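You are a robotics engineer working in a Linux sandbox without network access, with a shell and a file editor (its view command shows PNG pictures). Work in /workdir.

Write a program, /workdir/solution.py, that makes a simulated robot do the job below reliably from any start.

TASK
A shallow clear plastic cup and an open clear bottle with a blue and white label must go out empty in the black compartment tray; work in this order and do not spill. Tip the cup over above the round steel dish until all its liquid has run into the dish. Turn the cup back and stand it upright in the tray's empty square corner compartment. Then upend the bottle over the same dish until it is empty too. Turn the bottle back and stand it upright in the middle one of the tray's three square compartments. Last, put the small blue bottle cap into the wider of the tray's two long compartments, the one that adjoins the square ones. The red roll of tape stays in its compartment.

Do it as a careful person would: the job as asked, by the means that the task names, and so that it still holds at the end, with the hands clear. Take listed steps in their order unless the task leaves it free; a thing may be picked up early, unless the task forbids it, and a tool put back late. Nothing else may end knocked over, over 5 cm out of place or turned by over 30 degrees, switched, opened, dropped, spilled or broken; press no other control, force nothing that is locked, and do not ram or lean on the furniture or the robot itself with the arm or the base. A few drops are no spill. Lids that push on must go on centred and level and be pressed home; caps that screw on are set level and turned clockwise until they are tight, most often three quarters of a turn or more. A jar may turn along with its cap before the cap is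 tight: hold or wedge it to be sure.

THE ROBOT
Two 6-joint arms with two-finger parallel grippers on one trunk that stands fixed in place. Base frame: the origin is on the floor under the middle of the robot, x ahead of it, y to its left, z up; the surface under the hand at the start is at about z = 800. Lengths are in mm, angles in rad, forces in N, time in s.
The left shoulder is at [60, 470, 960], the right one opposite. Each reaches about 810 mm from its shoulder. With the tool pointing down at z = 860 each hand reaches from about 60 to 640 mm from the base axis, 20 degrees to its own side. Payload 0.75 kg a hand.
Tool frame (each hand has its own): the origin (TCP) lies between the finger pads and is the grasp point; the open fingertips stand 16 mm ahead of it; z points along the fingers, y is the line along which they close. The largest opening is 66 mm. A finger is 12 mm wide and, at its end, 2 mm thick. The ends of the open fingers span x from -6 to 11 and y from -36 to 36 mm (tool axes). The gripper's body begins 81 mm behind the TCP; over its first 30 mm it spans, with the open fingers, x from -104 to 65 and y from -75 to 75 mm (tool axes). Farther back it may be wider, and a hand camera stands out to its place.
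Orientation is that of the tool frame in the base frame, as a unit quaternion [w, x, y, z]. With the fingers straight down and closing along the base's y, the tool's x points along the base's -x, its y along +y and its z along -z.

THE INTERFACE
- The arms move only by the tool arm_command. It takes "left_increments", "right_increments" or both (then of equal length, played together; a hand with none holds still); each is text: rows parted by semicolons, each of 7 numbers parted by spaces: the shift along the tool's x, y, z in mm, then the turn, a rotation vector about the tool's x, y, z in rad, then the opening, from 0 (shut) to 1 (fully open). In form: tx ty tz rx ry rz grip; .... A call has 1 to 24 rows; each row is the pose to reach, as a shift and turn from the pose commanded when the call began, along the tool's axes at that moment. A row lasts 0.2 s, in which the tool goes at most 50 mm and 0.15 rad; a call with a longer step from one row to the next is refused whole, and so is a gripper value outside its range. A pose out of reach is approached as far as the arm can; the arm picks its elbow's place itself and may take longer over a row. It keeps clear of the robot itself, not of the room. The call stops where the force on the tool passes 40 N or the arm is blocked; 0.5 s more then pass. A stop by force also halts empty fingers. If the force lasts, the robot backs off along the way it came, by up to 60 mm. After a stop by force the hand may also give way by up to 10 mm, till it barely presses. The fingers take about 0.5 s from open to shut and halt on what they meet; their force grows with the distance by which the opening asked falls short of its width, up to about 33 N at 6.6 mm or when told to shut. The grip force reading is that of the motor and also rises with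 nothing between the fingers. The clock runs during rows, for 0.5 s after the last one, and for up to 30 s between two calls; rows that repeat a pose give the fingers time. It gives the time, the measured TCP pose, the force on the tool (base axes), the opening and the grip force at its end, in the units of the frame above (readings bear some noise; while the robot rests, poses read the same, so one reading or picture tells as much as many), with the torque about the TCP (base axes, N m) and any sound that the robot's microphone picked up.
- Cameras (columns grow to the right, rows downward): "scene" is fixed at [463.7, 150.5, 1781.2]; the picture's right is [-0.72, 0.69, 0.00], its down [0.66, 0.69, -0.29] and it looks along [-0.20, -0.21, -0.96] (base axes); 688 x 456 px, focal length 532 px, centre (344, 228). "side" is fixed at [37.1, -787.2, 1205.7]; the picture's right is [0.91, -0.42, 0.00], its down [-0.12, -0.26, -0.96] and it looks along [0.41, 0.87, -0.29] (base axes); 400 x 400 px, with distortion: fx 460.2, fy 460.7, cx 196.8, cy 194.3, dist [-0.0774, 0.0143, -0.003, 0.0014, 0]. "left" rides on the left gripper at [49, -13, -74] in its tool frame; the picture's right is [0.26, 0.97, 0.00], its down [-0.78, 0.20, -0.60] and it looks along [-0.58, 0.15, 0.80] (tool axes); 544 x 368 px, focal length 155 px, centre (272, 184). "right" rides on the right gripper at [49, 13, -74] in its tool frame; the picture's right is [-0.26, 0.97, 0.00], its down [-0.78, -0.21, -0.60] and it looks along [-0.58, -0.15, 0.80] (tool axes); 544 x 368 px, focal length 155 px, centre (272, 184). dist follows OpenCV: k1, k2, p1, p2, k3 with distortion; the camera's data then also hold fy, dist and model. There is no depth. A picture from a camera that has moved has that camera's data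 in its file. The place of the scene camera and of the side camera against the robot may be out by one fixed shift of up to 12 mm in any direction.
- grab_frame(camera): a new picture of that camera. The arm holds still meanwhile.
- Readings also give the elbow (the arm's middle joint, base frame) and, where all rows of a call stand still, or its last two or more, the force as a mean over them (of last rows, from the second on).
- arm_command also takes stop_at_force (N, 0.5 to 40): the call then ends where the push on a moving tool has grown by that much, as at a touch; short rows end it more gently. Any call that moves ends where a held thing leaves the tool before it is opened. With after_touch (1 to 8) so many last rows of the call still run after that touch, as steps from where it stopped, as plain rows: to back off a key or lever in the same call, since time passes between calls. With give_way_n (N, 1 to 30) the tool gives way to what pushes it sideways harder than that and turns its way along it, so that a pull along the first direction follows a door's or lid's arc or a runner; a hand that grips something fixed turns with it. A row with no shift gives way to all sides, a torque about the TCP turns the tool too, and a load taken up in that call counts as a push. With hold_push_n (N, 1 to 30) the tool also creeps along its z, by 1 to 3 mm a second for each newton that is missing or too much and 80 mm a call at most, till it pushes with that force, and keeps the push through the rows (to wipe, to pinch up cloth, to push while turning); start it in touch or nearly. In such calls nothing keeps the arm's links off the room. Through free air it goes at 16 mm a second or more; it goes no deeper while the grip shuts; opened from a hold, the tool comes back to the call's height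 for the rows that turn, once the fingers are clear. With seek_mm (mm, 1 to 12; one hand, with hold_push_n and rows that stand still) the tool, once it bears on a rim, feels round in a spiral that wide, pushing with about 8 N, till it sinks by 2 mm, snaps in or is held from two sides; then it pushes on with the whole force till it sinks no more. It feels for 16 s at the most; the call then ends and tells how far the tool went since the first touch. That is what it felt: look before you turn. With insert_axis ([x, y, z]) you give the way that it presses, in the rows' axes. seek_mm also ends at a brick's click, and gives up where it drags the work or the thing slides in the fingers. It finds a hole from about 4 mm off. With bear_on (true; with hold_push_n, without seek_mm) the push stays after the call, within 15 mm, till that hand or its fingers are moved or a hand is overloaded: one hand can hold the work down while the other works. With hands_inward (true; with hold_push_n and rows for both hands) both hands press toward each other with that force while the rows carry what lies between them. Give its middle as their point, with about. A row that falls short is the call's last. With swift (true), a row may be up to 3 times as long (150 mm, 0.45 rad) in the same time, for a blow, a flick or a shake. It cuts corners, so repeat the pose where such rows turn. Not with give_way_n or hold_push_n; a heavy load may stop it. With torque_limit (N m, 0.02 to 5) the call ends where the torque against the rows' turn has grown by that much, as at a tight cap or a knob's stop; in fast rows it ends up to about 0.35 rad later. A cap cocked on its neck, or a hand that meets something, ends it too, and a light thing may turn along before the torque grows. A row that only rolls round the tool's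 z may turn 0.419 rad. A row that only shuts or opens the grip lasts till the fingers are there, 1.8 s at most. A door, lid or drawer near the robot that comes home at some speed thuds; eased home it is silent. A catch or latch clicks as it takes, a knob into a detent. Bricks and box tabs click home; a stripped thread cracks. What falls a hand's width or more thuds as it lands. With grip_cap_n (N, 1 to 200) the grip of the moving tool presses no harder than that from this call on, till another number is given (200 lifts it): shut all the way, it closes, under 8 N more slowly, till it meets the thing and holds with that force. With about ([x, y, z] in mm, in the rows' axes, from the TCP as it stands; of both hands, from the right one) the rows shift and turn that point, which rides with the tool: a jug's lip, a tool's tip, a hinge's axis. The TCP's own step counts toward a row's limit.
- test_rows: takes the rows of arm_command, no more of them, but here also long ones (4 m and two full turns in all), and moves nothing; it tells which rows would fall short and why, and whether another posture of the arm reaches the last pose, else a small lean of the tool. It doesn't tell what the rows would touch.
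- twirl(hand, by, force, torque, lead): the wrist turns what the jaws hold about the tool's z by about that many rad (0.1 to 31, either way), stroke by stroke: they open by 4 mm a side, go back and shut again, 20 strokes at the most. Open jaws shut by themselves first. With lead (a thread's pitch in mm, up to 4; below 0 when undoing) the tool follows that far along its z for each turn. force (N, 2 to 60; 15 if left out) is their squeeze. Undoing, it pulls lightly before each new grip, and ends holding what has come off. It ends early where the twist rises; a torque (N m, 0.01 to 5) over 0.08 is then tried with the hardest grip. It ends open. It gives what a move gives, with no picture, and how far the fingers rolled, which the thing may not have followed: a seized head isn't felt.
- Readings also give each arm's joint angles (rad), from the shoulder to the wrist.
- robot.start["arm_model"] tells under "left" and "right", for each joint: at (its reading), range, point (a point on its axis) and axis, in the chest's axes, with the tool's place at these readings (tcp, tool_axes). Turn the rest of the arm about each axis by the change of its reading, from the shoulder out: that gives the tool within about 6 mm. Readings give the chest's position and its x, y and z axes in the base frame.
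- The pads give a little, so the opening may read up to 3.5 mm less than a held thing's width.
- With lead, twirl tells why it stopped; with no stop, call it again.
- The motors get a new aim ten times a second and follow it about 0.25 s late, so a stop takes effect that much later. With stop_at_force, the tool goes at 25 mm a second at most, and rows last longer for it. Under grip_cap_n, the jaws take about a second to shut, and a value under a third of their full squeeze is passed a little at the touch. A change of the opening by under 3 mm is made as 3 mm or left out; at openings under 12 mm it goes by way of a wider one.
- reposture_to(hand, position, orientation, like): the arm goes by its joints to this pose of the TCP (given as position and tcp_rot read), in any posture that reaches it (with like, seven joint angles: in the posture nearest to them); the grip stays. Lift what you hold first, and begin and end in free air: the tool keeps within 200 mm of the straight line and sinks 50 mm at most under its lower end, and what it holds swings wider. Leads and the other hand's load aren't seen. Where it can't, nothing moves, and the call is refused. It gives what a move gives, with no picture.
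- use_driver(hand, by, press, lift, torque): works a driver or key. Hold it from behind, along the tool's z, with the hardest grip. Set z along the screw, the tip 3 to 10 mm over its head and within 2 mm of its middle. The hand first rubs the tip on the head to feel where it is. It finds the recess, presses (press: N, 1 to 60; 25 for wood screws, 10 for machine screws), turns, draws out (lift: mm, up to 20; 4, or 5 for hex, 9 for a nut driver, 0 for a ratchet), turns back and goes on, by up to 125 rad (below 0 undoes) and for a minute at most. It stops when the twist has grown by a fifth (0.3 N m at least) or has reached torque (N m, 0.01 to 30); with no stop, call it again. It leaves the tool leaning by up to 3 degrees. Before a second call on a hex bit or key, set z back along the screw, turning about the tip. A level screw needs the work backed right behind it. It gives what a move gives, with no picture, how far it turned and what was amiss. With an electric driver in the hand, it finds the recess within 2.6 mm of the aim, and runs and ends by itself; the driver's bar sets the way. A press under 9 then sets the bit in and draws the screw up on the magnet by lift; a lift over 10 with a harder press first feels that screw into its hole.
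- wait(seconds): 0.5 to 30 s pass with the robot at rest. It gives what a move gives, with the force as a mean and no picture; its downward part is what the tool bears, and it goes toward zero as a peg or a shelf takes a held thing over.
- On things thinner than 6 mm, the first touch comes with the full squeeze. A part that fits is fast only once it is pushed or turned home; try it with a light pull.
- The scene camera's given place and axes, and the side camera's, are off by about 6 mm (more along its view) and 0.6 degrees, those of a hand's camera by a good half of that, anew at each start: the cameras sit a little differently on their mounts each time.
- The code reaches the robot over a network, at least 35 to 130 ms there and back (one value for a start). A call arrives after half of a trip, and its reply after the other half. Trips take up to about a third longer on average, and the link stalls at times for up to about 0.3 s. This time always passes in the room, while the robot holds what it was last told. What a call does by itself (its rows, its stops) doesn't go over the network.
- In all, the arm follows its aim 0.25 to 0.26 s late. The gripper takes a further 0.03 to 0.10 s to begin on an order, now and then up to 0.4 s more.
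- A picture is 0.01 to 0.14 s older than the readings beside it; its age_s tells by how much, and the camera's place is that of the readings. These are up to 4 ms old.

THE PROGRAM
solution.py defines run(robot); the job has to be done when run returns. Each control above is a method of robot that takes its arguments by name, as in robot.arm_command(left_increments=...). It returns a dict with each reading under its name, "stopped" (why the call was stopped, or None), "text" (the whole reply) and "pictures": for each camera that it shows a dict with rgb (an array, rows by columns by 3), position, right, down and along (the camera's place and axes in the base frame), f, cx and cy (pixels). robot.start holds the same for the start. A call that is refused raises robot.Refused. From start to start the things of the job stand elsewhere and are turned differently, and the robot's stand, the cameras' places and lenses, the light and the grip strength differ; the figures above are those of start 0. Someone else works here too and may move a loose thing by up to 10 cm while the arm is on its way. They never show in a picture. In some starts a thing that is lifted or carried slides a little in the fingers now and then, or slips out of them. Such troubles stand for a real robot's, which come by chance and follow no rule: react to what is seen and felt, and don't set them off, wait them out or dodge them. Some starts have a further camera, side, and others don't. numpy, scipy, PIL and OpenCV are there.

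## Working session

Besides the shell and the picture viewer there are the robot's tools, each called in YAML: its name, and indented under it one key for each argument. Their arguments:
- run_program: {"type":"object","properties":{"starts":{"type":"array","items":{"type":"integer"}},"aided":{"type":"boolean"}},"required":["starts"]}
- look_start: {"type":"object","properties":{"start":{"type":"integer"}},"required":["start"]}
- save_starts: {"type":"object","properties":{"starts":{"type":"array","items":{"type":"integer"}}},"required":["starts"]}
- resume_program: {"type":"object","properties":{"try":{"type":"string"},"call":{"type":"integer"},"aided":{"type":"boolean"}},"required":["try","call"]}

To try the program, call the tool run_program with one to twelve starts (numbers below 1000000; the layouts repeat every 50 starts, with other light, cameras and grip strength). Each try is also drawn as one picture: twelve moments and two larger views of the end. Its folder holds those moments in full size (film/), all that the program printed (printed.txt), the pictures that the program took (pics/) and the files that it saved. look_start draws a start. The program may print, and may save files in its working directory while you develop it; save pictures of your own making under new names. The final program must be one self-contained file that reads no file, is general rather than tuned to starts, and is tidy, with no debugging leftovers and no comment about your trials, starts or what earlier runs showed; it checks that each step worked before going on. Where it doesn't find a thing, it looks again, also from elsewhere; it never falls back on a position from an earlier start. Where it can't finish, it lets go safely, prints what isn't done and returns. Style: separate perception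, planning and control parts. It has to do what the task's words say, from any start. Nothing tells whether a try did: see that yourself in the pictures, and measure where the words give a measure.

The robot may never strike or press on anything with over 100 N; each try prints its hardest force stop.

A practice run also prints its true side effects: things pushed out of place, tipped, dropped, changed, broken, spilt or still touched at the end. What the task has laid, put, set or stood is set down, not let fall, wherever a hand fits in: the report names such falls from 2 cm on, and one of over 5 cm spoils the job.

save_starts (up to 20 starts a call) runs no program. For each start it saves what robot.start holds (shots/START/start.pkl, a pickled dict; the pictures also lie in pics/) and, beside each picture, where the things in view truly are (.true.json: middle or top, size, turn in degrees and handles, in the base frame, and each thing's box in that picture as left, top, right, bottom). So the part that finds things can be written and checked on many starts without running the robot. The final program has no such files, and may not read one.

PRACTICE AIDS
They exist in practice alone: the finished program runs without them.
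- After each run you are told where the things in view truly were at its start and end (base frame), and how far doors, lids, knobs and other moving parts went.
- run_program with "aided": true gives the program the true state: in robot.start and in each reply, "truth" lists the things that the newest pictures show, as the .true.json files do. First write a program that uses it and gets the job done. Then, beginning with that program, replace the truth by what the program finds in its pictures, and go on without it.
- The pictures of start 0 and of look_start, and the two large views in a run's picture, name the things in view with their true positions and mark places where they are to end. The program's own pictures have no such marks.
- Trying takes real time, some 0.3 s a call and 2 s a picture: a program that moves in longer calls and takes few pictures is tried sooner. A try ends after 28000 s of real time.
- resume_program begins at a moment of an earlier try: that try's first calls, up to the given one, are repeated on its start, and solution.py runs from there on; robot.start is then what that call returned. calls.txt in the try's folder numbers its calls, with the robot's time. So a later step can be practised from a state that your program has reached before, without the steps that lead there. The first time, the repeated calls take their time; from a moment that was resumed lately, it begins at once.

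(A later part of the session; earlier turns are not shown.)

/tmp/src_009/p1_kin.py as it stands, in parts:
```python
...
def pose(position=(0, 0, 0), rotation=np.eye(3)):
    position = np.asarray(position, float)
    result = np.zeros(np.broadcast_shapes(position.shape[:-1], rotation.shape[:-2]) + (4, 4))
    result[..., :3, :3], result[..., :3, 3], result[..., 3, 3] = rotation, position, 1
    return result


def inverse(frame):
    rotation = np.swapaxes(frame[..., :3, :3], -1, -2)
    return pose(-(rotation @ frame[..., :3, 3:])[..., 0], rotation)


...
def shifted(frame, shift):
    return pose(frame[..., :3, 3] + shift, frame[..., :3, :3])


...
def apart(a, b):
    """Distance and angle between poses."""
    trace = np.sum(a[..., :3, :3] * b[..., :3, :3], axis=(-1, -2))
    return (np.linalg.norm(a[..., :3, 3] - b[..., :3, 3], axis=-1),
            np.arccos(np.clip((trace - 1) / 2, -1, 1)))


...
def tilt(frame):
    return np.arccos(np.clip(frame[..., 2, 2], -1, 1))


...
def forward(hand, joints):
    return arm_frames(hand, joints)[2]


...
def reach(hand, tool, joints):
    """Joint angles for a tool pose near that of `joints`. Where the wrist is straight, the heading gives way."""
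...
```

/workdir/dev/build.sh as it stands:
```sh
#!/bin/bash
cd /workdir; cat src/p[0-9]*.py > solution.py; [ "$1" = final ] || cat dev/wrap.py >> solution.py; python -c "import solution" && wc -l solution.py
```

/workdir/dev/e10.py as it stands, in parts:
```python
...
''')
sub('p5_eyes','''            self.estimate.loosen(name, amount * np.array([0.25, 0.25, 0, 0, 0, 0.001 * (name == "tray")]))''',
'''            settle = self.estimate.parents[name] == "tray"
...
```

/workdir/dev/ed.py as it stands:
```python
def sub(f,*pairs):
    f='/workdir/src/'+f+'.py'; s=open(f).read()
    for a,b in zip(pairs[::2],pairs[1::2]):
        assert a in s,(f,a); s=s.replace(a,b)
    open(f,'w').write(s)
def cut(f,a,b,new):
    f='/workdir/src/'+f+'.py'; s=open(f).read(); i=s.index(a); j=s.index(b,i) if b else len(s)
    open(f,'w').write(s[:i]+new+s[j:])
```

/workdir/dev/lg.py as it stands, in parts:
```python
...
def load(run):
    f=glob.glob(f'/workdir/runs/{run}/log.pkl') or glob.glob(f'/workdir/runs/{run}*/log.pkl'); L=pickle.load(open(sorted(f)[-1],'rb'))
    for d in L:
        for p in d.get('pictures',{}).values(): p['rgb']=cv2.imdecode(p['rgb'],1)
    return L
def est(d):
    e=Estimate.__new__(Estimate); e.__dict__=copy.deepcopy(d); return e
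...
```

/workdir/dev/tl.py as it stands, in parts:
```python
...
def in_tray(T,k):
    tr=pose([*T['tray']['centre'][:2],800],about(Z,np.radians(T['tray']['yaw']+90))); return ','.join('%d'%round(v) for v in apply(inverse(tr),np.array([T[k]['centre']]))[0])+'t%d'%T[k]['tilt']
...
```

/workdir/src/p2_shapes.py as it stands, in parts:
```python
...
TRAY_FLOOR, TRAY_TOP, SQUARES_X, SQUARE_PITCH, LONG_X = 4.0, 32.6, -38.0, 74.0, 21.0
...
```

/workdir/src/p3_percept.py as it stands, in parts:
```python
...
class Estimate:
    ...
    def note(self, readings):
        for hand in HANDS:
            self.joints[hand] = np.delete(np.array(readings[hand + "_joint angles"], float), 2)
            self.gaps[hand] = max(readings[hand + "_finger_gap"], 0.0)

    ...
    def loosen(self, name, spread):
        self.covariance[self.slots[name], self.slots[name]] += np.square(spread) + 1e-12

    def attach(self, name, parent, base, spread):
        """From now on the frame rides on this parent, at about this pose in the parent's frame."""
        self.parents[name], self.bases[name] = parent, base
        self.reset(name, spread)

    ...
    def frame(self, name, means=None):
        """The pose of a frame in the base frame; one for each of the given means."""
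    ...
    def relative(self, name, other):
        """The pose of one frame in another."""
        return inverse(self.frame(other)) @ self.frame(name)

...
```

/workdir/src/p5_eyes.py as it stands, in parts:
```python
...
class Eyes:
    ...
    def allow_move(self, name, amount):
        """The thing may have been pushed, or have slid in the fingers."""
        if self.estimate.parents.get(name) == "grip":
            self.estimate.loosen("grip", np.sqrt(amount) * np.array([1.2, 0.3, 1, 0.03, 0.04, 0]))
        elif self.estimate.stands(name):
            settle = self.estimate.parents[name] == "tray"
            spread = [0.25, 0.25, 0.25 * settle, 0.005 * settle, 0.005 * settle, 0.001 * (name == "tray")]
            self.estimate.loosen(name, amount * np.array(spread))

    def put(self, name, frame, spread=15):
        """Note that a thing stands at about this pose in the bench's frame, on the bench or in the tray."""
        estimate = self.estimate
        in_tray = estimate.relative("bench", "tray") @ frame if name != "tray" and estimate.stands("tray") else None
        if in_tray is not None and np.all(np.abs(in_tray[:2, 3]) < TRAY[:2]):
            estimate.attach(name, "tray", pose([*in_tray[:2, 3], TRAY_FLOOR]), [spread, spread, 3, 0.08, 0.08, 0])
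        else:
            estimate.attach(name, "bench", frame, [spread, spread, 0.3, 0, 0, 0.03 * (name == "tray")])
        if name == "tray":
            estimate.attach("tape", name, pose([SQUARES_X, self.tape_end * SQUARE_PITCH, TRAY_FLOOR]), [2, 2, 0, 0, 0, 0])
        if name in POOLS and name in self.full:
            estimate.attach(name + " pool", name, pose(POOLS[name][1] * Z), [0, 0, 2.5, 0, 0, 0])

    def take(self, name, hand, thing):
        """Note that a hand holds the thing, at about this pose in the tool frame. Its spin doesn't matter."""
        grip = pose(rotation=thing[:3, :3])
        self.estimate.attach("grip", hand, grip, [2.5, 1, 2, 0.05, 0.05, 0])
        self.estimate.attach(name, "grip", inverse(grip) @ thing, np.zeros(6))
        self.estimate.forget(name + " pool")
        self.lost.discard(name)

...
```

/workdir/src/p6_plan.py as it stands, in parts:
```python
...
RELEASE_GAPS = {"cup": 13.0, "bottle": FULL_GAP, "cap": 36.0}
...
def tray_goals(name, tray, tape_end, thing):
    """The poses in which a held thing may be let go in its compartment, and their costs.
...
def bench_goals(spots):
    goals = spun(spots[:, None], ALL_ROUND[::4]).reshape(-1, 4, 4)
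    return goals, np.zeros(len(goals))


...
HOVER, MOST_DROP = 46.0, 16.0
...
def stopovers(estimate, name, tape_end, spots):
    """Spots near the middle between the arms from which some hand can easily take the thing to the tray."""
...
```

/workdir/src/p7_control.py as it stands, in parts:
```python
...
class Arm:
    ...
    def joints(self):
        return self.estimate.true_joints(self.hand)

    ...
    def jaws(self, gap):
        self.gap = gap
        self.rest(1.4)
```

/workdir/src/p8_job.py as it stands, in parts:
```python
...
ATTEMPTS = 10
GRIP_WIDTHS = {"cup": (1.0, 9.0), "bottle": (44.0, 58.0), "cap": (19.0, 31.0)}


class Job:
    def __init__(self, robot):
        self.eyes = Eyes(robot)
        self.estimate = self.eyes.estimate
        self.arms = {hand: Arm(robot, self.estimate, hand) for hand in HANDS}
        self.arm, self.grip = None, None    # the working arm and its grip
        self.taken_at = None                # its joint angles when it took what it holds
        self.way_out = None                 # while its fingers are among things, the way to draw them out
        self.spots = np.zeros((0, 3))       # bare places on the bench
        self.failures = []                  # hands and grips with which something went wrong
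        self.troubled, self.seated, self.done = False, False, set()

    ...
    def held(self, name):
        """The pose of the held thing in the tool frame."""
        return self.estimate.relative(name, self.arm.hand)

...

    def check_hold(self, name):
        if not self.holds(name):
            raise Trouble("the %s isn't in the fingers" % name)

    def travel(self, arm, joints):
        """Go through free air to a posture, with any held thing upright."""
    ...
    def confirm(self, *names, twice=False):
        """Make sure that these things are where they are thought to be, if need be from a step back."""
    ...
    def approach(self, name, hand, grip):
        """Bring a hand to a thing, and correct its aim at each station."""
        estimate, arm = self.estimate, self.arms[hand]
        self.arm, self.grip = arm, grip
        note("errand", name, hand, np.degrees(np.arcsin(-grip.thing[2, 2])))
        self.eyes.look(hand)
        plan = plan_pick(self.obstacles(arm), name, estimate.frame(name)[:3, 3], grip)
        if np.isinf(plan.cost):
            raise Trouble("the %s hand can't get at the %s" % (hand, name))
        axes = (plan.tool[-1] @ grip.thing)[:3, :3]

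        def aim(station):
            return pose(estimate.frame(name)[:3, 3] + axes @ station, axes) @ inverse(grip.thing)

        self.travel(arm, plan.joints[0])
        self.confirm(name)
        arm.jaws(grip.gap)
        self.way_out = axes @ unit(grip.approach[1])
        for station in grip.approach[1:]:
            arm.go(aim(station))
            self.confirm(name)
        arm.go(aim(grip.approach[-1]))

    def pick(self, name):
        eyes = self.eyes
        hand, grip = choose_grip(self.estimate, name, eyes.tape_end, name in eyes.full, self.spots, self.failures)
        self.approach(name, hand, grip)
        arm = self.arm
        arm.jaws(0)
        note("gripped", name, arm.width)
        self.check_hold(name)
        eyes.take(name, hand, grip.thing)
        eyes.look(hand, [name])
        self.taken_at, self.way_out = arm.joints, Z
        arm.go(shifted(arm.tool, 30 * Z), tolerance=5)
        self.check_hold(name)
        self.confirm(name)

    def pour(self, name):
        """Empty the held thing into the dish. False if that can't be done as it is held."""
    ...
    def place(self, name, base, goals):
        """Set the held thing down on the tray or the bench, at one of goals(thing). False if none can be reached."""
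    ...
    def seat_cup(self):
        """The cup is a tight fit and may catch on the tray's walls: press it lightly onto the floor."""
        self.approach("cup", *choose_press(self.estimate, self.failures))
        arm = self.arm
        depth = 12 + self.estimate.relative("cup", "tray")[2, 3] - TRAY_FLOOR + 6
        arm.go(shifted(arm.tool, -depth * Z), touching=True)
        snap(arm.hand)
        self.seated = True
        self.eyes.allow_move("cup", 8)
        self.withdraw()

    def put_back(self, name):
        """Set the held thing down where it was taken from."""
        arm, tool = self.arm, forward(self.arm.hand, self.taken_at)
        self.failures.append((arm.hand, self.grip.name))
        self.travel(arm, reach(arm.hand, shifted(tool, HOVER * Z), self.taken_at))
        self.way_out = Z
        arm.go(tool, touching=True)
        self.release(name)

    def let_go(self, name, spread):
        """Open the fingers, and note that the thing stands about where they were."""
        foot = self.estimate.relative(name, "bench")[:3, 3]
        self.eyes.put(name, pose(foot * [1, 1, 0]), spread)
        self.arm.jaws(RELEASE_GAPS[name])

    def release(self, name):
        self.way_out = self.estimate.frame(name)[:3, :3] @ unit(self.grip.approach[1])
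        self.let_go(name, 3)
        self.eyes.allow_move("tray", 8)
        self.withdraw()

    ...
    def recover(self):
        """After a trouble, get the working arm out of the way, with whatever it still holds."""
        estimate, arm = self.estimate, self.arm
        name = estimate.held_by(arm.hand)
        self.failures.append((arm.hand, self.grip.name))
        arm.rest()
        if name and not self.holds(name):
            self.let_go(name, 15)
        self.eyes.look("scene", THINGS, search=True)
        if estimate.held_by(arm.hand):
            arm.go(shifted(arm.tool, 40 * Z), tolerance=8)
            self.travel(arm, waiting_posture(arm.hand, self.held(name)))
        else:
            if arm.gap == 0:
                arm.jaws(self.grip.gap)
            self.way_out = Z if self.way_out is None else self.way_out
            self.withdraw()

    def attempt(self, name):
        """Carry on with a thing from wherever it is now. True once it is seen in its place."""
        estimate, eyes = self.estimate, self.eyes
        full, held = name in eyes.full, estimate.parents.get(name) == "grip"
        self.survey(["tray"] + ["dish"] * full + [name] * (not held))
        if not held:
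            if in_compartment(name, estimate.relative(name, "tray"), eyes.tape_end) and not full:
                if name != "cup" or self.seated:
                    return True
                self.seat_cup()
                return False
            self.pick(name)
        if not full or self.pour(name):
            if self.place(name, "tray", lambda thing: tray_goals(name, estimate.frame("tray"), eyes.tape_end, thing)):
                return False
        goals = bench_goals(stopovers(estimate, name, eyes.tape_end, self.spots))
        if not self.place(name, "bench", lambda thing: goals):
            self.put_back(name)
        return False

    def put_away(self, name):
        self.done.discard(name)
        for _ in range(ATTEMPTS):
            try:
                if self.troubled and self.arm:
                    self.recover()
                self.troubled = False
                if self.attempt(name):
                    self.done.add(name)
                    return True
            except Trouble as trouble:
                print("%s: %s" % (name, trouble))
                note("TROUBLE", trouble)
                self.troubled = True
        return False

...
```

```bash
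cd /workdir/dev; cat > e13.py <<'E'
from ed import *
sub('p5_eyes','''            settle = self.estimate.parents[name] == "tray"
            spread = [0.25, 0.25, 0.25 * settle, 0.005 * settle, 0.005 * settle, 0.001 * (name == "tray")]
            self.estimate.loosen(name, amount * np.array(spread))''','''            self.estimate.loosen(name, amount * np.array([0.25, 0.25, 0, 0, 0, 0.001 * (name == "tray")]))''',
'''            estimate.attach(name, "tray", pose([*in_tray[:2, 3], TRAY_FLOOR]), [spread, spread, 3, 0.08, 0.08, 0])''',
'''            settle = np.array([3, 0.08, 0.08, 0]) * (name != "cap")
            estimate.attach(name, "tray", pose([*in_tray[:2, 3], TRAY_FLOOR]), [spread, spread, *settle])''')
sub('p8_job','''        self.eyes.allow_move("cup", 8)
''','''        self.eyes.set_down("cup", 2)
''','''    def let_go(self, name, spread):
        """Open the fingers, and note that the thing stands about where they were."""
        foot = self.estimate.relative(name, "bench")[:3, 3]
        self.eyes.put(name, pose(foot * [1, 1, 0]), spread)
        self.arm.jaws(RELEASE_GAPS[name])

''','','''        self.let_go(name, 3)
        self.eyes.allow_move("tray", 8)
''','''        self.eyes.set_down(name, 3)
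        self.arm.jaws(RELEASE_GAPS[name])
''','''            self.let_go(name, 15)''','''            self.eyes.set_down(name, 15)''',
'''        self.taken_at = None                # its joint angles when it took what it holds
''','''        self.origin = None                  # where it took what it holds: the thing's pose, and its joint angles
''','''        self.taken_at, self.way_out = arm.joints, Z
''','''        self.origin, self.way_out = (pose(foot, self.estimate.frame(name)[:3, :3]), arm.joints), Z
''','''        eyes.take(name, hand, grip.thing)
''','''        foot = self.estimate.frame(name)[:3, 3]
        eyes.take(name, hand, grip.thing)
''','''        arm, tool = self.arm, forward(self.arm.hand, self.taken_at)
        self.failures.append((arm.hand, self.grip.name))
        self.travel(arm, reach(arm.hand, shifted(tool, HOVER * Z), self.taken_at))
''','''        arm, (frame, joints) = self.arm, self.origin
        tool = frame @ inverse(self.held(name))
        self.failures.append((arm.hand, self.grip.name))
        if apart(arm.tool, tool)[0] > 35:
            self.travel(arm, reach(arm.hand, shifted(tool, 30 * Z), joints))
''','''    def check_hold(self, name):''','''    def has_slid(self, name):
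        """Whether the held thing has slid so far that it had better be taken anew."""
        now, taken = inverse(self.held(name)), inverse(self.grip.thing)
        slid = now[2, 3] - taken[2, 3] > MOST_SLIDES[name] or apart(now, taken)[1] > 0.25
        return slid and len(self.failures) < 4

    def check_hold(self, name):''',
'''"cap": (19.0, 31.0)}
''','''"cap": (19.0, 31.0)}
MOST_SLIDES = {"cup": 5.0, "bottle": 8.0, "cap": 5.0}
''','''            if np.isinf(plan.cost):
                return False
            self.travel(arm, plan.joints[0])
            self.confirm(name, "dish", twice=True)''','''            if np.isinf(plan.cost) or self.has_slid(name):
                return False
            self.travel(arm, plan.joints[0])
            self.confirm(name, "dish", twice=True)''',
'''        self.done.discard(name)
''','''        self.done.discard(name)
        self.failures.clear()
''')
cut('p8_job','''        if not full or self.pour(name):''','''    def put_away(''','''            if self.has_slid(name):
                note("slid", name)
                self.put_back(name)
                return False
        self.deliver(name)
        return False

''')
sub('p8_job','''    def attempt(self, name):''','''    def deliver(self, name):
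        """Empty the held thing and set it in the tray, or else set it where it can be taken anew."""
        estimate, tape_end = self.estimate, self.eyes.tape_end
        if name not in self.eyes.full or self.pour(name):
            if self.place(name, "tray", lambda thing: tray_goals(name, estimate.frame("tray"), tape_end, thing)):
                return
        if not self.has_slid(name):
            goals = bench_goals(stopovers(estimate, name, tape_end, self.spots))
            if self.place(name, "bench", lambda thing: goals):
                return
        note("putback", name)
        self.put_back(name)

    def attempt(self, name):''')
sub('p5_eyes','''    def take(self, name, hand, thing):''','''    def set_down(self, name, spread):
        """Note that the thing has come to stand about under where it was last seen, and may have pushed the tray."""
        self.put(name, pose(self.estimate.relative(name, "bench")[:3, 3] * [1, 1, 0]), spread)
        self.allow_move("tray", 8)

    def take(self, name, hand, thing):''')
E
python e13.py; ./build.sh; sed -n '/def attempt/,/def put_away/p' ../src/p8_job.py; cat > tl2.py <<'E'
"""events of unaided runs, with the end state from the program's own estimate"""
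from lg import *
for r in sorted(glob.glob(f'/workdir/runs/{sys.argv[1]}*/log.pkl')):
    L=pickle.load(open(r,'rb')); out=[]; last={}
    for i,d in enumerate(L):
        if d['call']=='note':
            w=d['text'].split()
            if w[0]=='errand': out.append(f"|{i} {w[1]} {w[2][0]}{float(w[3]):.0f}")
            elif w[0]=='pour': out.append(f"p{float(w[2]):.1f}/{float(w[3]):.0f}")
            elif w[0] not in ('amiss','search','retry','tilt','goal','gripped'): out.append(f"<{i} {d['text'][:60]}>")
            elif w[0]=='retry' and i>20 and w[3]!='None' and float(w[3])>float(w[2])+.1: out.append(f"<{i} {d['text']}>")
        if d.get('stopped'): out.append(f"<{i} STOP {d['stopped'][:100]}>")
        if 'post' in d: e=est(d['post'])
    print(r.split('/')[-2][9:],*out,'END',*[','.join('%d'%round(v) for v in e.relative(k,'tray')[:3,3])+'t%.0f'%np.degrees(tilt(e.frame(k))) for k in ('cup','bottle','cap') if k in e.bases])
E
```

```text
1802 solution.py
    def attempt(self, name):
        """Carry on with a thing from wherever it is now. True once it is seen in its place."""
        estimate, eyes = self.estimate, self.eyes
        full, held = name in eyes.full, estimate.parents.get(name) == "grip"
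        self.survey(["tray"] + ["dish"] * full + [name] * (not held))
        if not held:
            if in_compartment(name, estimate.relative(name, "tray"), eyes.tape_end) and not full:
                if name != "cup" or self.seated:
                    return True
                self.seat_cup()
                return False
            self.pick(name)
            if self.has_slid(name):
                note("slid", name)
                self.put_back(name)
                return False
        self.deliver(name)
        return False

    def put_away(self, name):
```

run_program:
  starts: [124,125,126,127,128,129,130,131,132,133]

```text
start 124: the program ran to its end; ended at 366 s after 191 calls; force stops 0; side effects: none; picture: runs/012_start124/film.png
truly, at the start (base frame, mm): clear scrap cup middle [301.0, 346.0, 816.0], turned 37.0 degrees; steel dish middle [269.0, 67.0, 818.0], turned -12.0 degrees; tray top [297.0, -56.0, 804.0], turned -90.0 degrees; alcohol bottle middle [366.0, 138.0, 874.0], turned -82.0 degrees; tray top [297.0, -130.0, 804.0], turned -90.0 degrees; lid middle [440.0, 110.0, 808.0], turned -90.0 degrees; tray top [356.0, -130.0, 804.0], turned -90.0 degrees; parts tray middle [335.0, -130.0, 817.0], turned -90.0 degrees; insulating tape middle [297.0, -204.0, 813.0], turned -90.0 degrees; flight battery middle [535.0, 150.0, 814.0], turned -90.0 degrees; arming switch middle [529.0, 370.0, 840.0], slid to 0.0 (shut 0.0, open 10.0); blue battery plug middle [535.0, 21.0, 804.0], turned 0.0 degrees; red lead of the blue battery middle [546.0, 75.0, 804.0]; black lead of the blue battery middle [556.0, 75.0, 803.0]; pitch stick middle [573.0, 367.0, 851.0], turned to 0.0 degrees (shut -26.0, open 26.0);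 right tricopter motor middle [610.0, -179.0, 822.0], turned to -0.0 degrees (shut 0.0, open 360.0)
truly, at the end (base frame, mm): clear scrap cup middle [297.0, -53.0, 822.0], turned 180.0 degrees; steel dish middle [269.0, 67.0, 818.0], turned -12.0 degrees; tray top [298.0, -55.0, 804.0], turned -90.0 degrees; alcohol bottle middle [300.0, -131.0, 878.0], turned -94.0 degrees; tray top [297.0, -129.0, 804.0], turned -90.0 degrees; lid middle [355.0, -188.0, 812.0], turned 49.0 degrees; tray top [357.0, -129.0, 804.0], turned -90.0 degrees; beeper switch middle [529.0, 460.0, 840.0], slid to 0.0 (shut 0.0, open 10.0); tail tricopter motor middle [577.0, -433.0, 866.0], turned to -0.0 degrees (shut 0.0, open 360.0); throttle stick middle [564.0, 453.0, 849.0], turned to -26.0 degrees (shut -26.0, open 26.0); arming switch middle [529.0, 370.0, 840.0], slid to 0.0 (shut 0.0, open 10.0); flight battery middle [440.0, -610.0, 814.0], turned -90.0 degrees; clockwise spare propeller middle [340.0, -610.0, 803.0], turned -78.0 degrees; radio power switch middle [577.0, 415.0, 840.0], slid to 0.0 (shut 0.0, open 10.0); pitch stick middle [573.0, 367.0, 851.0], turned to 0.0 degrees (shut -26.0, open 26.0); anticlockwise spare propeller middle [280.0, -610.0, 803.0], turned -96.0 degrees
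truly, parts that move: arming switch slides from 0 (shut) to 10 (open) mm: 0 at the start, 0 to 0 on the way, 0 at the end; pitch stick turns from -26 (shut) to 26 (open) degrees: 0 at the start, 0 to 0 on the way, 0 at the end; right tricopter motor turns from 0 (shut) to 360 (open) degrees: -0 at the start, -0 to -0 on the way, -0 at the end; tail tricopter motor turns from 0 (shut) to 360 (open) degrees: -0 at the start, -0 to -0 on the way, -0 at the end; throttle stick turns from -26 (shut) to 26 (open) degrees: -26 at the start, -26 to -26 on the way, -26 at the end; beeper switch slides from 0 (shut) to 10 (open) mm: 0 at the start, 0 to 0 on the way, 0 at the end; radio power switch slides from 0 (shut) to 10 (open) mm: 0 at the start, 0 to 0 on the way, 0 at the end; front left motor turns from 0 (shut) to 360 (open) degrees: -0 at the start, -0 to -0 on the way, -0 at the end
Done.

start 125: the program ran to its end; ended at 320 s after 155 calls; force stops 0; side effects: none; picture: runs/012_start125/film.png
truly, at the start (base frame, mm): clear scrap cup middle [300.0, 167.0, 816.0], turned 77.0 degrees; steel dish middle [341.0, 15.0, 818.0], turned 102.0 degrees; tray top [297.0, -106.0, 804.0], turned -90.0 degrees; alcohol bottle middle [446.0, 214.0, 874.0], turned 132.0 degrees; tray top [297.0, -180.0, 804.0], turned -90.0 degrees; lid middle [440.0, 60.0, 808.0], turned -90.0 degrees; tray top [356.0, -180.0, 804.0], turned -90.0 degrees; parts tray middle [335.0, -180.0, 817.0], turned -90.0 degrees; insulating tape middle [297.0, -254.0, 813.0], turned -90.0 degrees; flight battery middle [535.0, 100.0, 814.0], turned -90.0 degrees; arming switch middle [529.0, 320.0, 840.0], slid to 0.0 (shut 0.0, open 10.0); pitch stick middle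 [573.0, 317.0, 851.0], turned to 0.0 degrees (shut -26.0, open 26.0); blue battery plug middle [535.0, -29.0, 804.0], turned 0.0 degrees; red lead of the blue battery middle [546.0, 25.0, 804.0]; black lead of the blue battery middle [556.0, 25.0, 803.0]; beeper switch middle [529.0, 410.0, 840.0], slid to 0.0 (shut 0.0, open 10.0)
truly, at the end (base frame, mm): clear scrap cup middle [297.0, -103.0, 822.0], turned -103.0 degrees; steel dish middle [341.0, 15.0, 818.0], turned 102.0 degrees; tray top [298.0, -105.0, 804.0], turned -90.0 degrees; alcohol bottle middle [298.0, -179.0, 878.0], turned 96.0 degrees; tray top [298.0, -179.0, 804.0], turned -90.0 degrees; lid middle [354.0, -227.0, 812.0], turned 28.0 degrees; tray top [357.0, -179.0, 804.0], turned -90.0 degrees; beeper switch middle [529.0, 410.0, 840.0], slid to 0.0 (shut 0.0, open 10.0); tail tricopter motor middle [577.0, -483.0, 866.0], turned to -0.0 degrees (shut 0.0, open 360.0); throttle stick middle [564.0, 403.0, 849.0], turned to -26.0 degrees (shut -26.0, open 26.0); stubby screwdriver middle [410.0, 620.0, 816.0], turned -110.0 degrees; circuit board middle [515.0, 530.0, 804.0], turned -90.0 degrees; arming switch middle [529.0, 320.0, 840.0], slid to 0.0 (shut 0.0, open 10.0); radio power switch middle [577.0, 365.0, 840.0], slid to 0.0 (shut 0.0, open 10.0); flight battery middle [440.0, -660.0, 814.0], turned -90.0 degrees; pitch stick middle [573.0, 317.0, 851.0], turned to 0.0 degrees (shut -26.0, open 26.0)
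truly, parts that move: arming switch slides from 0 (shut) to 10 (open) mm: 0 at the start, 0 to 0 on the way, 0 at the end; pitch stick turns from -26 (shut) to 26 (open) degrees: 0 at the start, 0 to 0 on the way, 0 at the end; beeper switch slides from 0 (shut) to 10 (open) mm: 0 at the start, 0 to 0 on the way, 0 at the end; tail tricopter motor turns from 0 (shut) to 360 (open) degrees: -0 at the start, -0 to -0 on the way, -0 at the end; throttle stick turns from -26 (shut) to 26 (open) degrees: -26 at the start, -26 to -26 on the way, -26 at the end; radio power switch slides from 0 (shut) to 10 (open) mm: 0 at the start, 0 to 0 on the way, 0 at the end; right tricopter motor turns from 0 (shut) to 360 (open) degrees: -0 at the start, -0 to -0 on the way, -0 at the end; front left motor turns from 0 (shut) to 360 (open) degrees: -0 at the start, -0 to -0 on the way, -0 at the end
Done.

start 126: the program ran to its end; ended at 359 s after 171 calls; force stops 0; side effects: none; picture: runs/012_start126/film.png
truly, at the start (base frame, mm): clear scrap cup middle [332.0, 170.0, 816.0], turned -71.0 degrees; steel dish middle [335.0, -22.0, 818.0], turned -97.0 degrees; tray top [297.0, -156.0, 804.0], turned -90.0 degrees; alcohol bottle middle [447.0, 121.0, 874.0], turned 168.0 degrees; tray top [297.0, -230.0, 804.0], turned -90.0 degrees; lid middle [440.0, 10.0, 808.0], turned -90.0 degrees; tray top [356.0, -230.0, 804.0], turned -90.0 degrees; parts tray middle [335.0, -230.0, 817.0], turned -90.0 degrees; insulating tape middle [297.0, -304.0, 813.0], turned -90.0 degrees; blue battery plug middle [535.0, -78.0, 804.0], turned 0.0 degrees; flight battery middle [535.0, 50.0, 814.0], turned -90.0 degrees; red lead of the blue battery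 middle [546.0, -25.0, 804.0]; arming switch middle [529.0, 270.0, 840.0], slid to 0.0 (shut 0.0, open 10.0); black lead of the blue battery middle [556.0, -25.0, 803.0]; right tricopter motor middle [610.0, -279.0, 822.0], turned to -0.0 degrees (shut 0.0, open 360.0); pitch stick middle [573.0, 267.0, 851.0], turned to 0.0 degrees (shut -26.0, open 26.0)
truly, at the end (base frame, mm): clear scrap cup middle [298.0, -151.0, 825.0], turned 121.0 degrees; steel dish middle [335.0, -22.0, 818.0], turned -97.0 degrees; tray top [298.0, -153.0, 804.0], turned -90.0 degrees; alcohol bottle middle [299.0, -227.0, 878.0], turned -95.0 degrees; tray top [298.0, -227.0, 804.0], turned -90.0 degrees; lid middle [357.0, -297.0, 812.0], turned 38.0 degrees; tray top [357.0, -227.0, 804.0], turned -90.0 degrees; stubby screwdriver middle [410.0, 570.0, 816.0], turned -110.0 degrees; tail tricopter motor middle [577.0, -533.0, 866.0], turned to -0.0 degrees (shut 0.0, open 360.0); beeper switch middle [529.0, 360.0, 840.0], slid to 0.0 (shut 0.0, open 10.0); circuit board middle [515.0, 480.0, 804.0], turned -90.0 degrees; marker pen middle [280.0, 610.0, 809.0], turned -80.0 degrees; throttle stick middle [564.0, 353.0, 849.0], turned to -26.0 degrees (shut -26.0, open 26.0); insulating tape middle [298.0, -301.0, 813.0], turned -90.0 degrees; arming switch middle [529.0, 270.0, 840.0], slid to 0.0 (shut 0.0, open 10.0); radio transmitter middle [569.0, 310.0, 818.0], turned -90.0 degrees
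truly, parts that move: arming switch slides from 0 (shut) to 10 (open) mm: 0 at the start, 0 to 0 on the way, 0 at the end; right tricopter motor turns from 0 (shut) to 360 (open) degrees: -0 at the start, -0 to -0 on the way, -0 at the end; pitch stick turns from -26 (shut) to 26 (open) degrees: 0 at the start, 0 to 0 on the way, 0 at the end; tail tricopter motor turns from 0 (shut) to 360 (open) degrees: -0 at the start, -0 to -0 on the way, -0 at the end; beeper switch slides from 0 (shut) to 10 (open) mm: 0 at the start, 0 to 0 on the way, 0 at the end; throttle stick turns from -26 (shut) to 26 (open) degrees: -26 at the start, -26 to -26 on the way, -26 at the end; front left motor turns from 0 (shut) to 360 (open) degrees: -0 at the start, -0 to -0 on the way, -0 at the end; flight camera turns from 0 (shut) to 50 (open) degrees: 17 at the start, 17 to 17 on the way, 17 at the end
Done.

start 127: the program ran to its end; ended at 377 s after 205 calls; force stops 0; side effects: none; picture: runs/012_start127/film.png
truly, at the start (base frame, mm): clear scrap cup middle [308.0, 215.0, 816.0], turned -33.0 degrees; steel dish middle [345.0, 67.0, 818.0], turned -173.0 degrees; tray top [297.0, -56.0, 804.0], turned -90.0 degrees; alcohol bottle middle [469.0, 271.0, 874.0], turned 2.0 degrees; tray top [297.0, -130.0, 804.0], turned -90.0 degrees; lid middle [440.0, 110.0, 808.0], turned -90.0 degrees; tray top [356.0, -130.0, 804.0], turned -90.0 degrees; parts tray middle [335.0, -130.0, 817.0], turned -90.0 degrees; insulating tape middle [297.0, -204.0, 813.0], turned -90.0 degrees; arming switch middle [529.0, 370.0, 840.0], slid to 0.0 (shut 0.0, open 10.0); pitch stick middle [573.0, 367.0, 851.0], turned to 0.0 degrees (shut -26.0, open 26.0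); flight battery middle [535.0, 150.0, 814.0], turned -90.0 degrees; throttle stick middle [564.0, 453.0, 849.0], turned to -26.0 degrees (shut -26.0, open 26.0); blue battery plug middle [535.0, 22.0, 804.0], turned 0.0 degrees; radio transmitter middle [569.0, 410.0, 818.0], turned -90.0 degrees; red lead of the blue battery middle [546.0, 75.0, 804.0]
truly, at the end (base frame, mm): clear scrap cup middle [297.0, -53.0, 825.0], turned 136.0 degrees; steel dish middle [345.0, 67.0, 818.0], turned -172.0 degrees; tray top [298.0, -55.0, 804.0], turned -90.0 degrees; alcohol bottle middle [299.0, -132.0, 878.0], turned -46.0 degrees; lid middle [354.0, -188.0, 812.0], turned 25.0 degrees; tray top [357.0, -129.0, 804.0], turned -90.0 degrees; tail tricopter motor middle [577.0, -433.0, 866.0], turned to -0.0 degrees (shut 0.0, open 360.0); throttle stick middle [564.0, 453.0, 849.0], turned to -26.0 degrees (shut -26.0, open 26.0); arming switch middle [529.0, 370.0, 840.0], slid to 0.0 (shut 0.0, open 10.0); flight battery middle [440.0, -610.0, 814.0], turned -90.0 degrees; clockwise spare propeller middle [340.0, -610.0, 803.0], turned -78.0 degrees; pitch stick middle [573.0, 367.0, 851.0], turned to 0.0 degrees (shut -26.0, open 26.0); anticlockwise spare propeller middle [280.0, -610.0, 803.0], turned -96.0 degrees; radio transmitter middle [569.0, 410.0, 818.0], turned -90.0 degrees; circuit board middle [515.0, 580.0, 804.0], turned -90.0 degrees; flight battery middle [540.0, -610.0, 814.0], turned -90.0 degrees
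truly, parts that move: arming switch slides from 0 (shut) to 10 (open) mm: 0 at the start, 0 to 0 on the way, 0 at the end; pitch stick turns from -26 (shut) to 26 (open) degrees: 0 at the start, 0 to 0 on the way, 0 at the end; throttle stick turns from -26 (shut) to 26 (open) degrees: -26 at the start, -26 to -26 on the way, -26 at the end; tail tricopter motor turns from 0 (shut) to 360 (open) degrees: -0 at the start, -0 to -0 on the way, -0 at the end; right tricopter motor turns from 0 (shut) to 360 (open) degrees: -0 at the start, -0 to -0 on the way, -0 at the end; beeper switch slides from 0 (shut) to 10 (open) mm: 0 at the start, 0 to 0 on the way, 0 at the end; radio power switch slides from 0 (shut) to 10 (open) mm: 0 at the start, 0 to 0 on the way, 0 at the end; front left motor turns from 0 (shut) to 360 (open) degrees: -0 at the start, -0 to -0 on the way, -0 at the end
Done.

start 128: the program ran to its end; ended at 326 s after 161 calls; force stops 0; side effects: none; picture: runs/012_start128/film.png
truly, at the start (base frame, mm): clear scrap cup middle [305.0, 263.0, 816.0], turned 132.0 degrees; steel dish middle [345.0, -41.0, 818.0], turned 174.0 degrees; tray top [297.0, -156.0, 804.0], turned -90.0 degrees; alcohol bottle middle [311.0, 60.0, 874.0], turned -22.0 degrees; tray top [297.0, -230.0, 804.0], turned -90.0 degrees; lid middle [440.0, 10.0, 808.0], turned -90.0 degrees; tray top [356.0, -230.0, 804.0], turned -90.0 degrees; parts tray middle [335.0, -230.0, 817.0], turned -90.0 degrees; insulating tape middle [297.0, -304.0, 813.0], turned -90.0 degrees; flight battery middle [535.0, 50.0, 814.0], turned -90.0 degrees; arming switch middle [529.0, 270.0, 840.0], slid to 0.0 (shut 0.0, open 10.0); red lead of the blue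 battery middle [546.0, -25.0, 804.0]; black lead of the blue battery middle [556.0, -25.0, 803.0]; blue battery plug middle [535.0, -78.0, 804.0], turned 0.0 degrees; radio transmitter middle [569.0, 310.0, 818.0], turned -90.0 degrees
truly, at the end (base frame, mm): clear scrap cup middle [297.0, -153.0, 822.0], turned -129.0 degrees; steel dish middle [345.0, -41.0, 818.0], turned 174.0 degrees; tray top [298.0, -154.0, 804.0], turned -90.0 degrees; alcohol bottle middle [300.0, -225.0, 878.0], turned 68.0 degrees; tray top [298.0, -228.0, 804.0], turned -90.0 degrees; lid middle [362.0, -155.0, 812.0], turned 38.0 degrees; tray top [357.0, -228.0, 804.0], turned -90.0 degrees; tail tricopter motor middle [577.0, -533.0, 866.0], turned to -0.0 degrees (shut 0.0, open 360.0); marker pen middle [280.0, 610.0, 809.0], turned -80.0 degrees; insulating tape middle [298.0, -302.0, 813.0], turned -90.0 degrees; arming switch middle [529.0, 270.0, 840.0], slid to 0.0 (shut 0.0, open 10.0); radio transmitter middle [569.0, 310.0, 818.0], turned -90.0 degrees; flight battery middle [440.0, -710.0, 814.0], turned -90.0 degrees; parts tray middle [336.0, -228.0, 817.0], turned -90.0 degrees; clockwise spare propeller middle [340.0, -710.0, 803.0], turned -78.0 degrees; anticlockwise spare propeller middle [280.0, -710.0, 803.0], turned -96.0 degrees
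truly, parts that move: arming switch slides from 0 (shut) to 10 (open) mm: 0 at the start, 0 to 0 on the way, 0 at the end; tail tricopter motor turns from 0 (shut) to 360 (open) degrees: -0 at the start, -0 to -0 on the way, -0 at the end; pitch stick turns from -26 (shut) to 26 (open) degrees: 0 at the start, 0 to 0 on the way, 0 at the end; front left motor turns from 0 (shut) to 360 (open) degrees: -0 at the start, -0 to -0 on the way, -0 at the end; right tricopter motor turns from 0 (shut) to 360 (open) degrees: -0 at the start, -0 to -0 on the way, -0 at the end; flight camera turns from 0 (shut) to 50 (open) degrees: 17 at the start, 17 to 17 on the way, 17 at the end
Done.

start 129: the program ran to its end; ended at 368 s after 186 calls; force stops 0; side effects: none; picture: runs/012_start129/film.png
truly, at the start (base frame, mm): clear scrap cup middle [268.0, 372.0, 816.0], turned -63.0 degrees; steel dish middle [341.0, 71.0, 818.0], turned 82.0 degrees; tray top [297.0, -56.0, 804.0], turned -90.0 degrees; alcohol bottle middle [387.0, 259.0, 874.0], turned 25.0 degrees; tray top [297.0, -130.0, 804.0], turned -90.0 degrees; lid middle [440.0, 110.0, 808.0], turned -90.0 degrees; tray top [356.0, -130.0, 804.0], turned -90.0 degrees; parts tray middle [335.0, -130.0, 817.0], turned -90.0 degrees; insulating tape middle [297.0, -204.0, 813.0], turned -90.0 degrees; blue battery plug middle [535.0, 22.0, 804.0], turned 0.0 degrees; red lead of the blue battery middle [546.0, 75.0, 804.0]; black lead of the blue battery middle [556.0, 75.0, 803.0]; flight battery middle [535.0, 150.0, 814.0], turned -90.0 degrees; arming switch middle [529.0, 370.0, 840.0], slid to 0.0 (shut 0.0, open 10.0); pitch stick middle [573.0, 367.0, 851.0], turned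 to 0.0 degrees (shut -26.0, open 26.0); right tricopter motor middle [610.0, -179.0, 822.0], turned to -0.0 degrees (shut 0.0, open 360.0)
truly, at the end (base frame, mm): clear scrap cup middle [298.0, -52.0, 825.0], turned 17.0 degrees; steel dish middle [341.0, 71.0, 818.0], turned 82.0 degrees; tray top [298.0, -54.0, 804.0], turned -90.0 degrees; alcohol bottle middle [300.0, -128.0, 878.0], turned 88.0 degrees; tray top [298.0, -128.0, 804.0], turned -90.0 degrees; lid middle [359.0, -187.0, 812.0], turned 3.0 degrees; tray top [357.0, -128.0, 804.0], turned -90.0 degrees; beeper switch middle [529.0, 460.0, 840.0], slid to 0.0 (shut 0.0, open 10.0); tail tricopter motor middle [577.0, -433.0, 866.0], turned to -0.0 degrees (shut 0.0, open 360.0); throttle stick middle [564.0, 453.0, 849.0], turned to -26.0 degrees (shut -26.0, open 26.0); arming switch middle [529.0, 370.0, 840.0], slid to 0.0 (shut 0.0, open 10.0); flight battery middle [440.0, -610.0, 814.0], turned -90.0 degrees; clockwise spare propeller middle [340.0, -610.0, 803.0], turned -78.0 degrees; radio power switch middle [577.0, 415.0, 840.0], slid to 0.0 (shut 0.0, open 10.0); pitch stick middle [573.0, 367.0, 851.0], turned to 0.0 degrees (shut -26.0, open 26.0); anticlockwise spare propeller middle [280.0, -610.0, 803.0], turned -96.0 degrees
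truly, parts that move: arming switch slides from 0 (shut) to 10 (open) mm: 0 at the start, 0 to 0 on the way, 0 at the end; pitch stick turns from -26 (shut) to 26 (open) degrees: 0 at the start, 0 to 0 on the way, 0 at the end; right tricopter motor turns from 0 (shut) to 360 (open) degrees: -0 at the start, -0 to -0 on the way, -0 at the end; throttle stick turns from -26 (shut) to 26 (open) degrees: -26 at the start, -26 to -26 on the way, -26 at the end; radio power switch slides from 0 (shut) to 10 (open) mm: 0 at the start, 0 to 0 on the way, 0 at the end; beeper switch slides from 0 (shut) to 10 (open) mm: 0 at the start, 0 to 0 on the way, 0 at the end; tail tricopter motor turns from 0 (shut) to 360 (open) degrees: -0 at the start, -0 to -0 on the way, -0 at the end; front left motor turns from 0 (shut) to 360 (open) degrees: -0 at the start, -0 to -0 on the way, -0 at the end
Done.

start 130: the program ran to its end; ended at 315 s after 158 calls; force stops 0; side effects: none; picture: runs/012_start130/film.png
truly, at the start (base frame, mm): clear scrap cup middle [323.0, 216.0, 816.0], turned -142.0 degrees; steel dish middle [356.0, -8.0, 818.0], turned -144.0 degrees; tray top [347.0, -156.0, 804.0], turned -90.0 degrees; alcohol bottle middle [458.0, 138.0, 874.0], turned 108.0 degrees; tray top [347.0, -230.0, 804.0], turned -90.0 degrees; lid middle [490.0, 10.0, 808.0], turned -90.0 degrees; tray top [406.0, -230.0, 804.0], turned -90.0 degrees; parts tray middle [385.0, -230.0, 817.0], turned -90.0 degrees; insulating tape middle [347.0, -304.0, 813.0], turned -90.0 degrees; flight battery middle [585.0, 50.0, 814.0], turned -90.0 degrees; blue battery plug middle [585.0, -78.0, 804.0], turned 0.0 degrees; arming switch middle [579.0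, 270.0, 840.0], slid to 0.0 (shut 0.0, open 10.0); red lead of the blue battery middle [596.0, -25.0, 804.0]; black lead of the blue battery middle [606.0, -25.0, 803.0]
truly, at the end (base frame, mm): clear scrap cup middle [347.0, -152.0, 824.0], turned 46.0 degrees; steel dish middle [356.0, -8.0, 818.0], turned -144.0 degrees; tray top [347.0, -153.0, 804.0], turned -90.0 degrees; alcohol bottle middle [349.0, -223.0, 878.0], turned 84.0 degrees; tray top [347.0, -227.0, 804.0], turned -90.0 degrees; lid middle [406.0, -275.0, 812.0], turned 40.0 degrees; tray top [406.0, -227.0, 804.0], turned -90.0 degrees; stubby screwdriver middle [460.0, 570.0, 816.0], turned -110.0 degrees; marker pen middle [330.0, 610.0, 809.0], turned -80.0 degrees; insulating tape middle [347.0, -302.0, 813.0], turned -90.0 degrees; tail tricopter motor middle [627.0, -533.0, 866.0], turned to -0.0 degrees (shut 0.0, open 360.0); circuit board middle [565.0, 480.0, 804.0], turned -90.0 degrees; throttle stick middle [614.0, 353.0, 849.0], turned to -26.0 degrees (shut -26.0, open 26.0); anticlockwise spare propeller middle [330.0, -710.0, 803.0], turned -96.0 degrees; clockwise spare propeller middle [390.0, -710.0, 803.0], turned -78.0 degrees; parts tray middle [385.0, -227.0, 817.0], turned -90.0 degrees
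truly, parts that move: arming switch slides from 0 (shut) to 10 (open) mm: 0 at the start, 0 to 0 on the way, 0 at the end; tail tricopter motor turns from 0 (shut) to 360 (open) degrees: -0 at the start, -0 to -0 on the way, -0 at the end; throttle stick turns from -26 (shut) to 26 (open) degrees: -26 at the start, -26 to -26 on the way, -26 at the end; pitch stick turns from -26 (shut) to 26 (open) degrees: 0 at the start, 0 to 0 on the way, 0 at the end; radio power switch slides from 0 (shut) to 10 (open) mm: 0 at the start, 0 to 0 on the way, 0 at the end; right tricopter motor turns from 0 (shut) to 360 (open) degrees: -0 at the start, -0 to -0 on the way, -0 at the end; front left motor turns from 0 (shut) to 360 (open) degrees: -0 at the start, -0 to -0 on the way, -0 at the end; flight camera turns from 0 (shut) to 50 (open) degrees: 17 at the start, 17 to 17 on the way, 17 at the end
Done.

start 131: the program ran to its end; ended at 366 s after 190 calls; force stops 0; side effects: none; picture: runs/012_start131/film.png
truly, at the start (base frame, mm): clear scrap cup middle [350.0, 371.0, 816.0], turned -66.0 degrees; steel dish middle [325.0, 91.0, 818.0], turned 26.0 degrees; tray top [297.0, -56.0, 804.0], turned -90.0 degrees; alcohol bottle middle [442.0, 46.0, 874.0], turned 89.0 degrees; tray top [297.0, -130.0, 804.0], turned -90.0 degrees; lid middle [440.0, 110.0, 808.0], turned -90.0 degrees; tray top [356.0, -130.0, 804.0], turned -90.0 degrees; parts tray middle [335.0, -130.0, 817.0], turned -90.0 degrees; insulating tape middle [297.0, -204.0, 813.0], turned -90.0 degrees; flight battery middle [535.0, 150.0, 814.0], turned -90.0 degrees; radio transmitter middle [569.0, 410.0, 818.0], turned -90.0 degrees; red lead of the blue battery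 middle [546.0, 75.0, 804.0]; blue battery plug middle [535.0, 21.0, 804.0], turned 0.0 degrees; black lead of the blue battery middle [556.0, 75.0, 803.0]; right tricopter motor middle [610.0, -179.0, 822.0], turned to -0.0 degrees (shut 0.0, open 360.0)
truly, at the end (base frame, mm): clear scrap cup middle [296.0, -53.0, 822.0], turned 77.0 degrees; steel dish middle [325.0, 91.0, 818.0], turned 26.0 degrees; tray top [298.0, -55.0, 804.0], turned -90.0 degrees; alcohol bottle middle [299.0, -124.0, 878.0], turned 95.0 degrees; tray top [298.0, -129.0, 804.0], turned -90.0 degrees; lid middle [354.0, -189.0, 812.0], turned 31.0 degrees; tray top [357.0, -129.0, 804.0], turned -90.0 degrees; tail tricopter motor middle [577.0, -433.0, 866.0], turned to -0.0 degrees (shut 0.0, open 360.0); flight battery middle [440.0, -610.0, 814.0], turned -90.0 degrees; clockwise spare propeller middle [340.0, -610.0, 803.0], turned -78.0 degrees; anticlockwise spare propeller middle [280.0, -610.0, 803.0], turned -96.0 degrees; radio transmitter middle [569.0, 410.0, 818.0], turned -90.0 degrees; flight battery middle [540.0, -610.0, 814.0], turned -90.0 degrees; red lead of the purple battery middle [451.0, -685.0, 804.0]; black lead of the purple battery middle [461.0, -685.0, 803.0]; marker pen middle [280.0, 710.0, 809.0], turned -80.0 degrees
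truly, parts that move: right tricopter motor turns from 0 (shut) to 360 (open) degrees: -0 at the start, -0 to -0 on the way, -0 at the end; arming switch slides from 0 (shut) to 10 (open) mm: 0 at the start, 0 to 0 on the way, 0 at the end; throttle stick turns from -26 (shut) to 26 (open) degrees: -26 at the start, -26 to -26 on the way, -26 at the end; beeper switch slides from 0 (shut) to 10 (open) mm: 0 at the start, 0 to 0 on the way, 0 at the end; tail tricopter motor turns from 0 (shut) to 360 (open) degrees: -0 at the start, -0 to -0 on the way, -0 at the end; pitch stick turns from -26 (shut) to 26 (open) degrees: 0 at the start, 0 to 0 on the way, 0 at the end; front left motor turns from 0 (shut) to 360 (open) degrees: -0 at the start, -0 to -0 on the way, -0 at the end; flight camera turns from 0 (shut) to 50 (open) degrees: 17 at the start, 17 to 17 on the way, 17 at the end
Done.

start 132: the program ran to its end; ended at 325 s after 158 calls; force stops 0; side effects: none; picture: runs/012_start132/film.png
truly, at the start (base frame, mm): clear scrap cup middle [323.0, 331.0, 816.0], turned 49.0 degrees; steel dish middle [300.0, 39.0, 818.0], turned -74.0 degrees; tray top [297.0, -106.0, 804.0], turned -90.0 degrees; alcohol bottle middle [424.0, 176.0, 874.0], turned -138.0 degrees; tray top [297.0, -180.0, 804.0], turned -90.0 degrees; lid middle [440.0, 60.0, 808.0], turned -90.0 degrees; tray top [356.0, -180.0, 804.0], turned -90.0 degrees; parts tray middle [335.0, -180.0, 817.0], turned -90.0 degrees; arming switch middle [529.0, 320.0, 840.0], slid to 0.0 (shut 0.0, open 10.0); insulating tape middle [297.0, -254.0, 813.0], turned -90.0 degrees; pitch stick middle [573.0, 317.0, 851.0], turned to 0.0 degrees (shut -26.0, open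 26.0); flight battery middle [535.0, 100.0, 814.0], turned -90.0 degrees; beeper switch middle [529.0, 410.0, 840.0], slid to 0.0 (shut 0.0, open 10.0); throttle stick middle [564.0, 403.0, 849.0], turned to -26.0 degrees (shut -26.0, open 26.0); radio transmitter middle [569.0, 360.0, 818.0], turned -90.0 degrees; blue battery plug middle [535.0, -29.0, 804.0], turned 0.0 degrees
truly, at the end (base frame, mm): clear scrap cup middle [297.0, -103.0, 825.0], turned 165.0 degrees; steel dish middle [300.0, 39.0, 818.0], turned -74.0 degrees; tray top [297.0, -105.0, 804.0], turned -90.0 degrees; alcohol bottle middle [298.0, -180.0, 878.0], turned -168.0 degrees; tray top [297.0, -179.0, 804.0], turned -90.0 degrees; lid middle [353.0, -240.0, 812.0], turned 35.0 degrees; tray top [356.0, -180.0, 804.0], turned -90.0 degrees; tail tricopter motor middle [577.0, -483.0, 866.0], turned to -0.0 degrees (shut 0.0, open 360.0); beeper switch middle [529.0, 410.0, 840.0], slid to 0.0 (shut 0.0, open 10.0); throttle stick middle [564.0, 403.0, 849.0], turned to -26.0 degrees (shut -26.0, open 26.0); stubby screwdriver middle [410.0, 620.0, 816.0], turned -110.0 degrees; arming switch middle [529.0, 320.0, 840.0], slid to 0.0 (shut 0.0, open 10.0); circuit board middle [515.0, 530.0, 804.0], turned -90.0 degrees; flight battery middle [440.0, -660.0, 814.0], turned -90.0 degrees; clockwise spare propeller middle [340.0, -660.0, 803.0], turned -78.0 degrees; pitch stick middle [573.0, 317.0, 851.0], turned to 0.0 degrees (shut -26.0, open 26.0)
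truly, parts that move: arming switch slides from 0 (shut) to 10 (open) mm: 0 at the start, 0 to 0 on the way, 0 at the end; pitch stick turns from -26 (shut) to 26 (open) degrees: 0 at the start, 0 to 0 on the way, 0 at the end; beeper switch slides from 0 (shut) to 10 (open) mm: 0 at the start, 0 to 0 on the way, 0 at the end; throttle stick turns from -26 (shut) to 26 (open) degrees: -26 at the start, -26 to -26 on the way, -26 at the end; tail tricopter motor turns from 0 (shut) to 360 (open) degrees: -0 at the start, -0 to -0 on the way, -0 at the end; right tricopter motor turns from 0 (shut) to 360 (open) degrees: -0 at the start, -0 to -0 on the way, -0 at the end; radio power switch slides from 0 (shut) to 10 (open) mm: 0 at the start, 0 to 0 on the way, 0 at the end; front left motor turns from 0 (shut) to 360 (open) degrees: -0 at the start, -0 to -0 on the way, -0 at the end
Done.

start 133: the program ran to its end; ended at 384 s after 196 calls; force stops 0; side effects: none; picture: runs/012_start133/film.png
truly, at the start (base frame, mm): clear scrap cup middle [439.0, 232.0, 816.0], turned -137.0 degrees; steel dish middle [305.0, 63.0, 818.0], turned 3.0 degrees; tray top [297.0, -56.0, 804.0], turned -90.0 degrees; alcohol bottle middle [301.0, 170.0, 874.0], turned 90.0 degrees; tray top [297.0, -130.0, 804.0], turned -90.0 degrees; lid middle [440.0, 110.0, 808.0], turned -90.0 degrees; tray top [356.0, -130.0, 804.0], turned -90.0 degrees; parts tray middle [335.0, -130.0, 817.0], turned -90.0 degrees; insulating tape middle [297.0, -204.0, 813.0], turned -90.0 degrees; blue battery plug middle [535.0, 22.0, 804.0], turned 0.0 degrees; flight battery middle [535.0, 150.0, 814.0], turned -90.0 degrees; red lead of the blue battery middle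 [546.0, 75.0, 804.0]; pitch stick middle [573.0, 367.0, 851.0], turned to 0.0 degrees (shut -26.0, open 26.0); black lead of the blue battery middle [556.0, 75.0, 803.0]
truly, at the end (base frame, mm): clear scrap cup middle [296.0, -53.0, 822.0], turned -77.0 degrees; steel dish middle [305.0, 63.0, 818.0], turned 3.0 degrees; tray top [298.0, -54.0, 804.0], turned -90.0 degrees; alcohol bottle middle [298.0, -130.0, 878.0], turned 176.0 degrees; tray top [298.0, -128.0, 804.0], turned -90.0 degrees; lid middle [357.0, -188.0, 812.0], turned -1.0 degrees; tray top [357.0, -129.0, 804.0], turned -90.0 degrees; throttle stick middle [564.0, 453.0, 849.0], turned to -26.0 degrees (shut -26.0, open 26.0); tail tricopter motor middle [577.0, -433.0, 866.0], turned to -0.0 degrees (shut 0.0, open 360.0); flight battery middle [440.0, -610.0, 814.0], turned -90.0 degrees; pitch stick middle [573.0, 367.0, 851.0], turned to 0.0 degrees (shut -26.0, open 26.0); clockwise spare propeller middle [340.0, -610.0, 803.0], turned -78.0 degrees; anticlockwise spare propeller middle [280.0, -610.0, 803.0], turned -96.0 degrees; radio transmitter middle [569.0, 410.0, 818.0], turned -90.0 degrees; circuit board middle [515.0, 580.0, 804.0], turned -90.0 degrees; stubby screwdriver middle [410.0, 670.0, 816.0], turned -110.0 degrees
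truly, parts that move: pitch stick turns from -26 (shut) to 26 (open) degrees: 0 at the start, 0 to 0 on the way, 0 at the end; tail tricopter motor turns from 0 (shut) to 360 (open) degrees: -0 at the start, -0 to -0 on the way, -0 at the end; throttle stick turns from -26 (shut) to 26 (open) degrees: -26 at the start, -26 to -26 on the way, -26 at the end; front left motor turns from 0 (shut) to 360 (open) degrees: -0 at the start, -0 to -0 on the way, -0 at the end; right tricopter motor turns from 0 (shut) to 360 (open) degrees: -0 at the start, -0 to -0 on the way, -0 at the end; flight camera turns from 0 (shut) to 50 (open) degrees: 17 at the start, 17 to 17 on the way, 17 at the end
Done.
```

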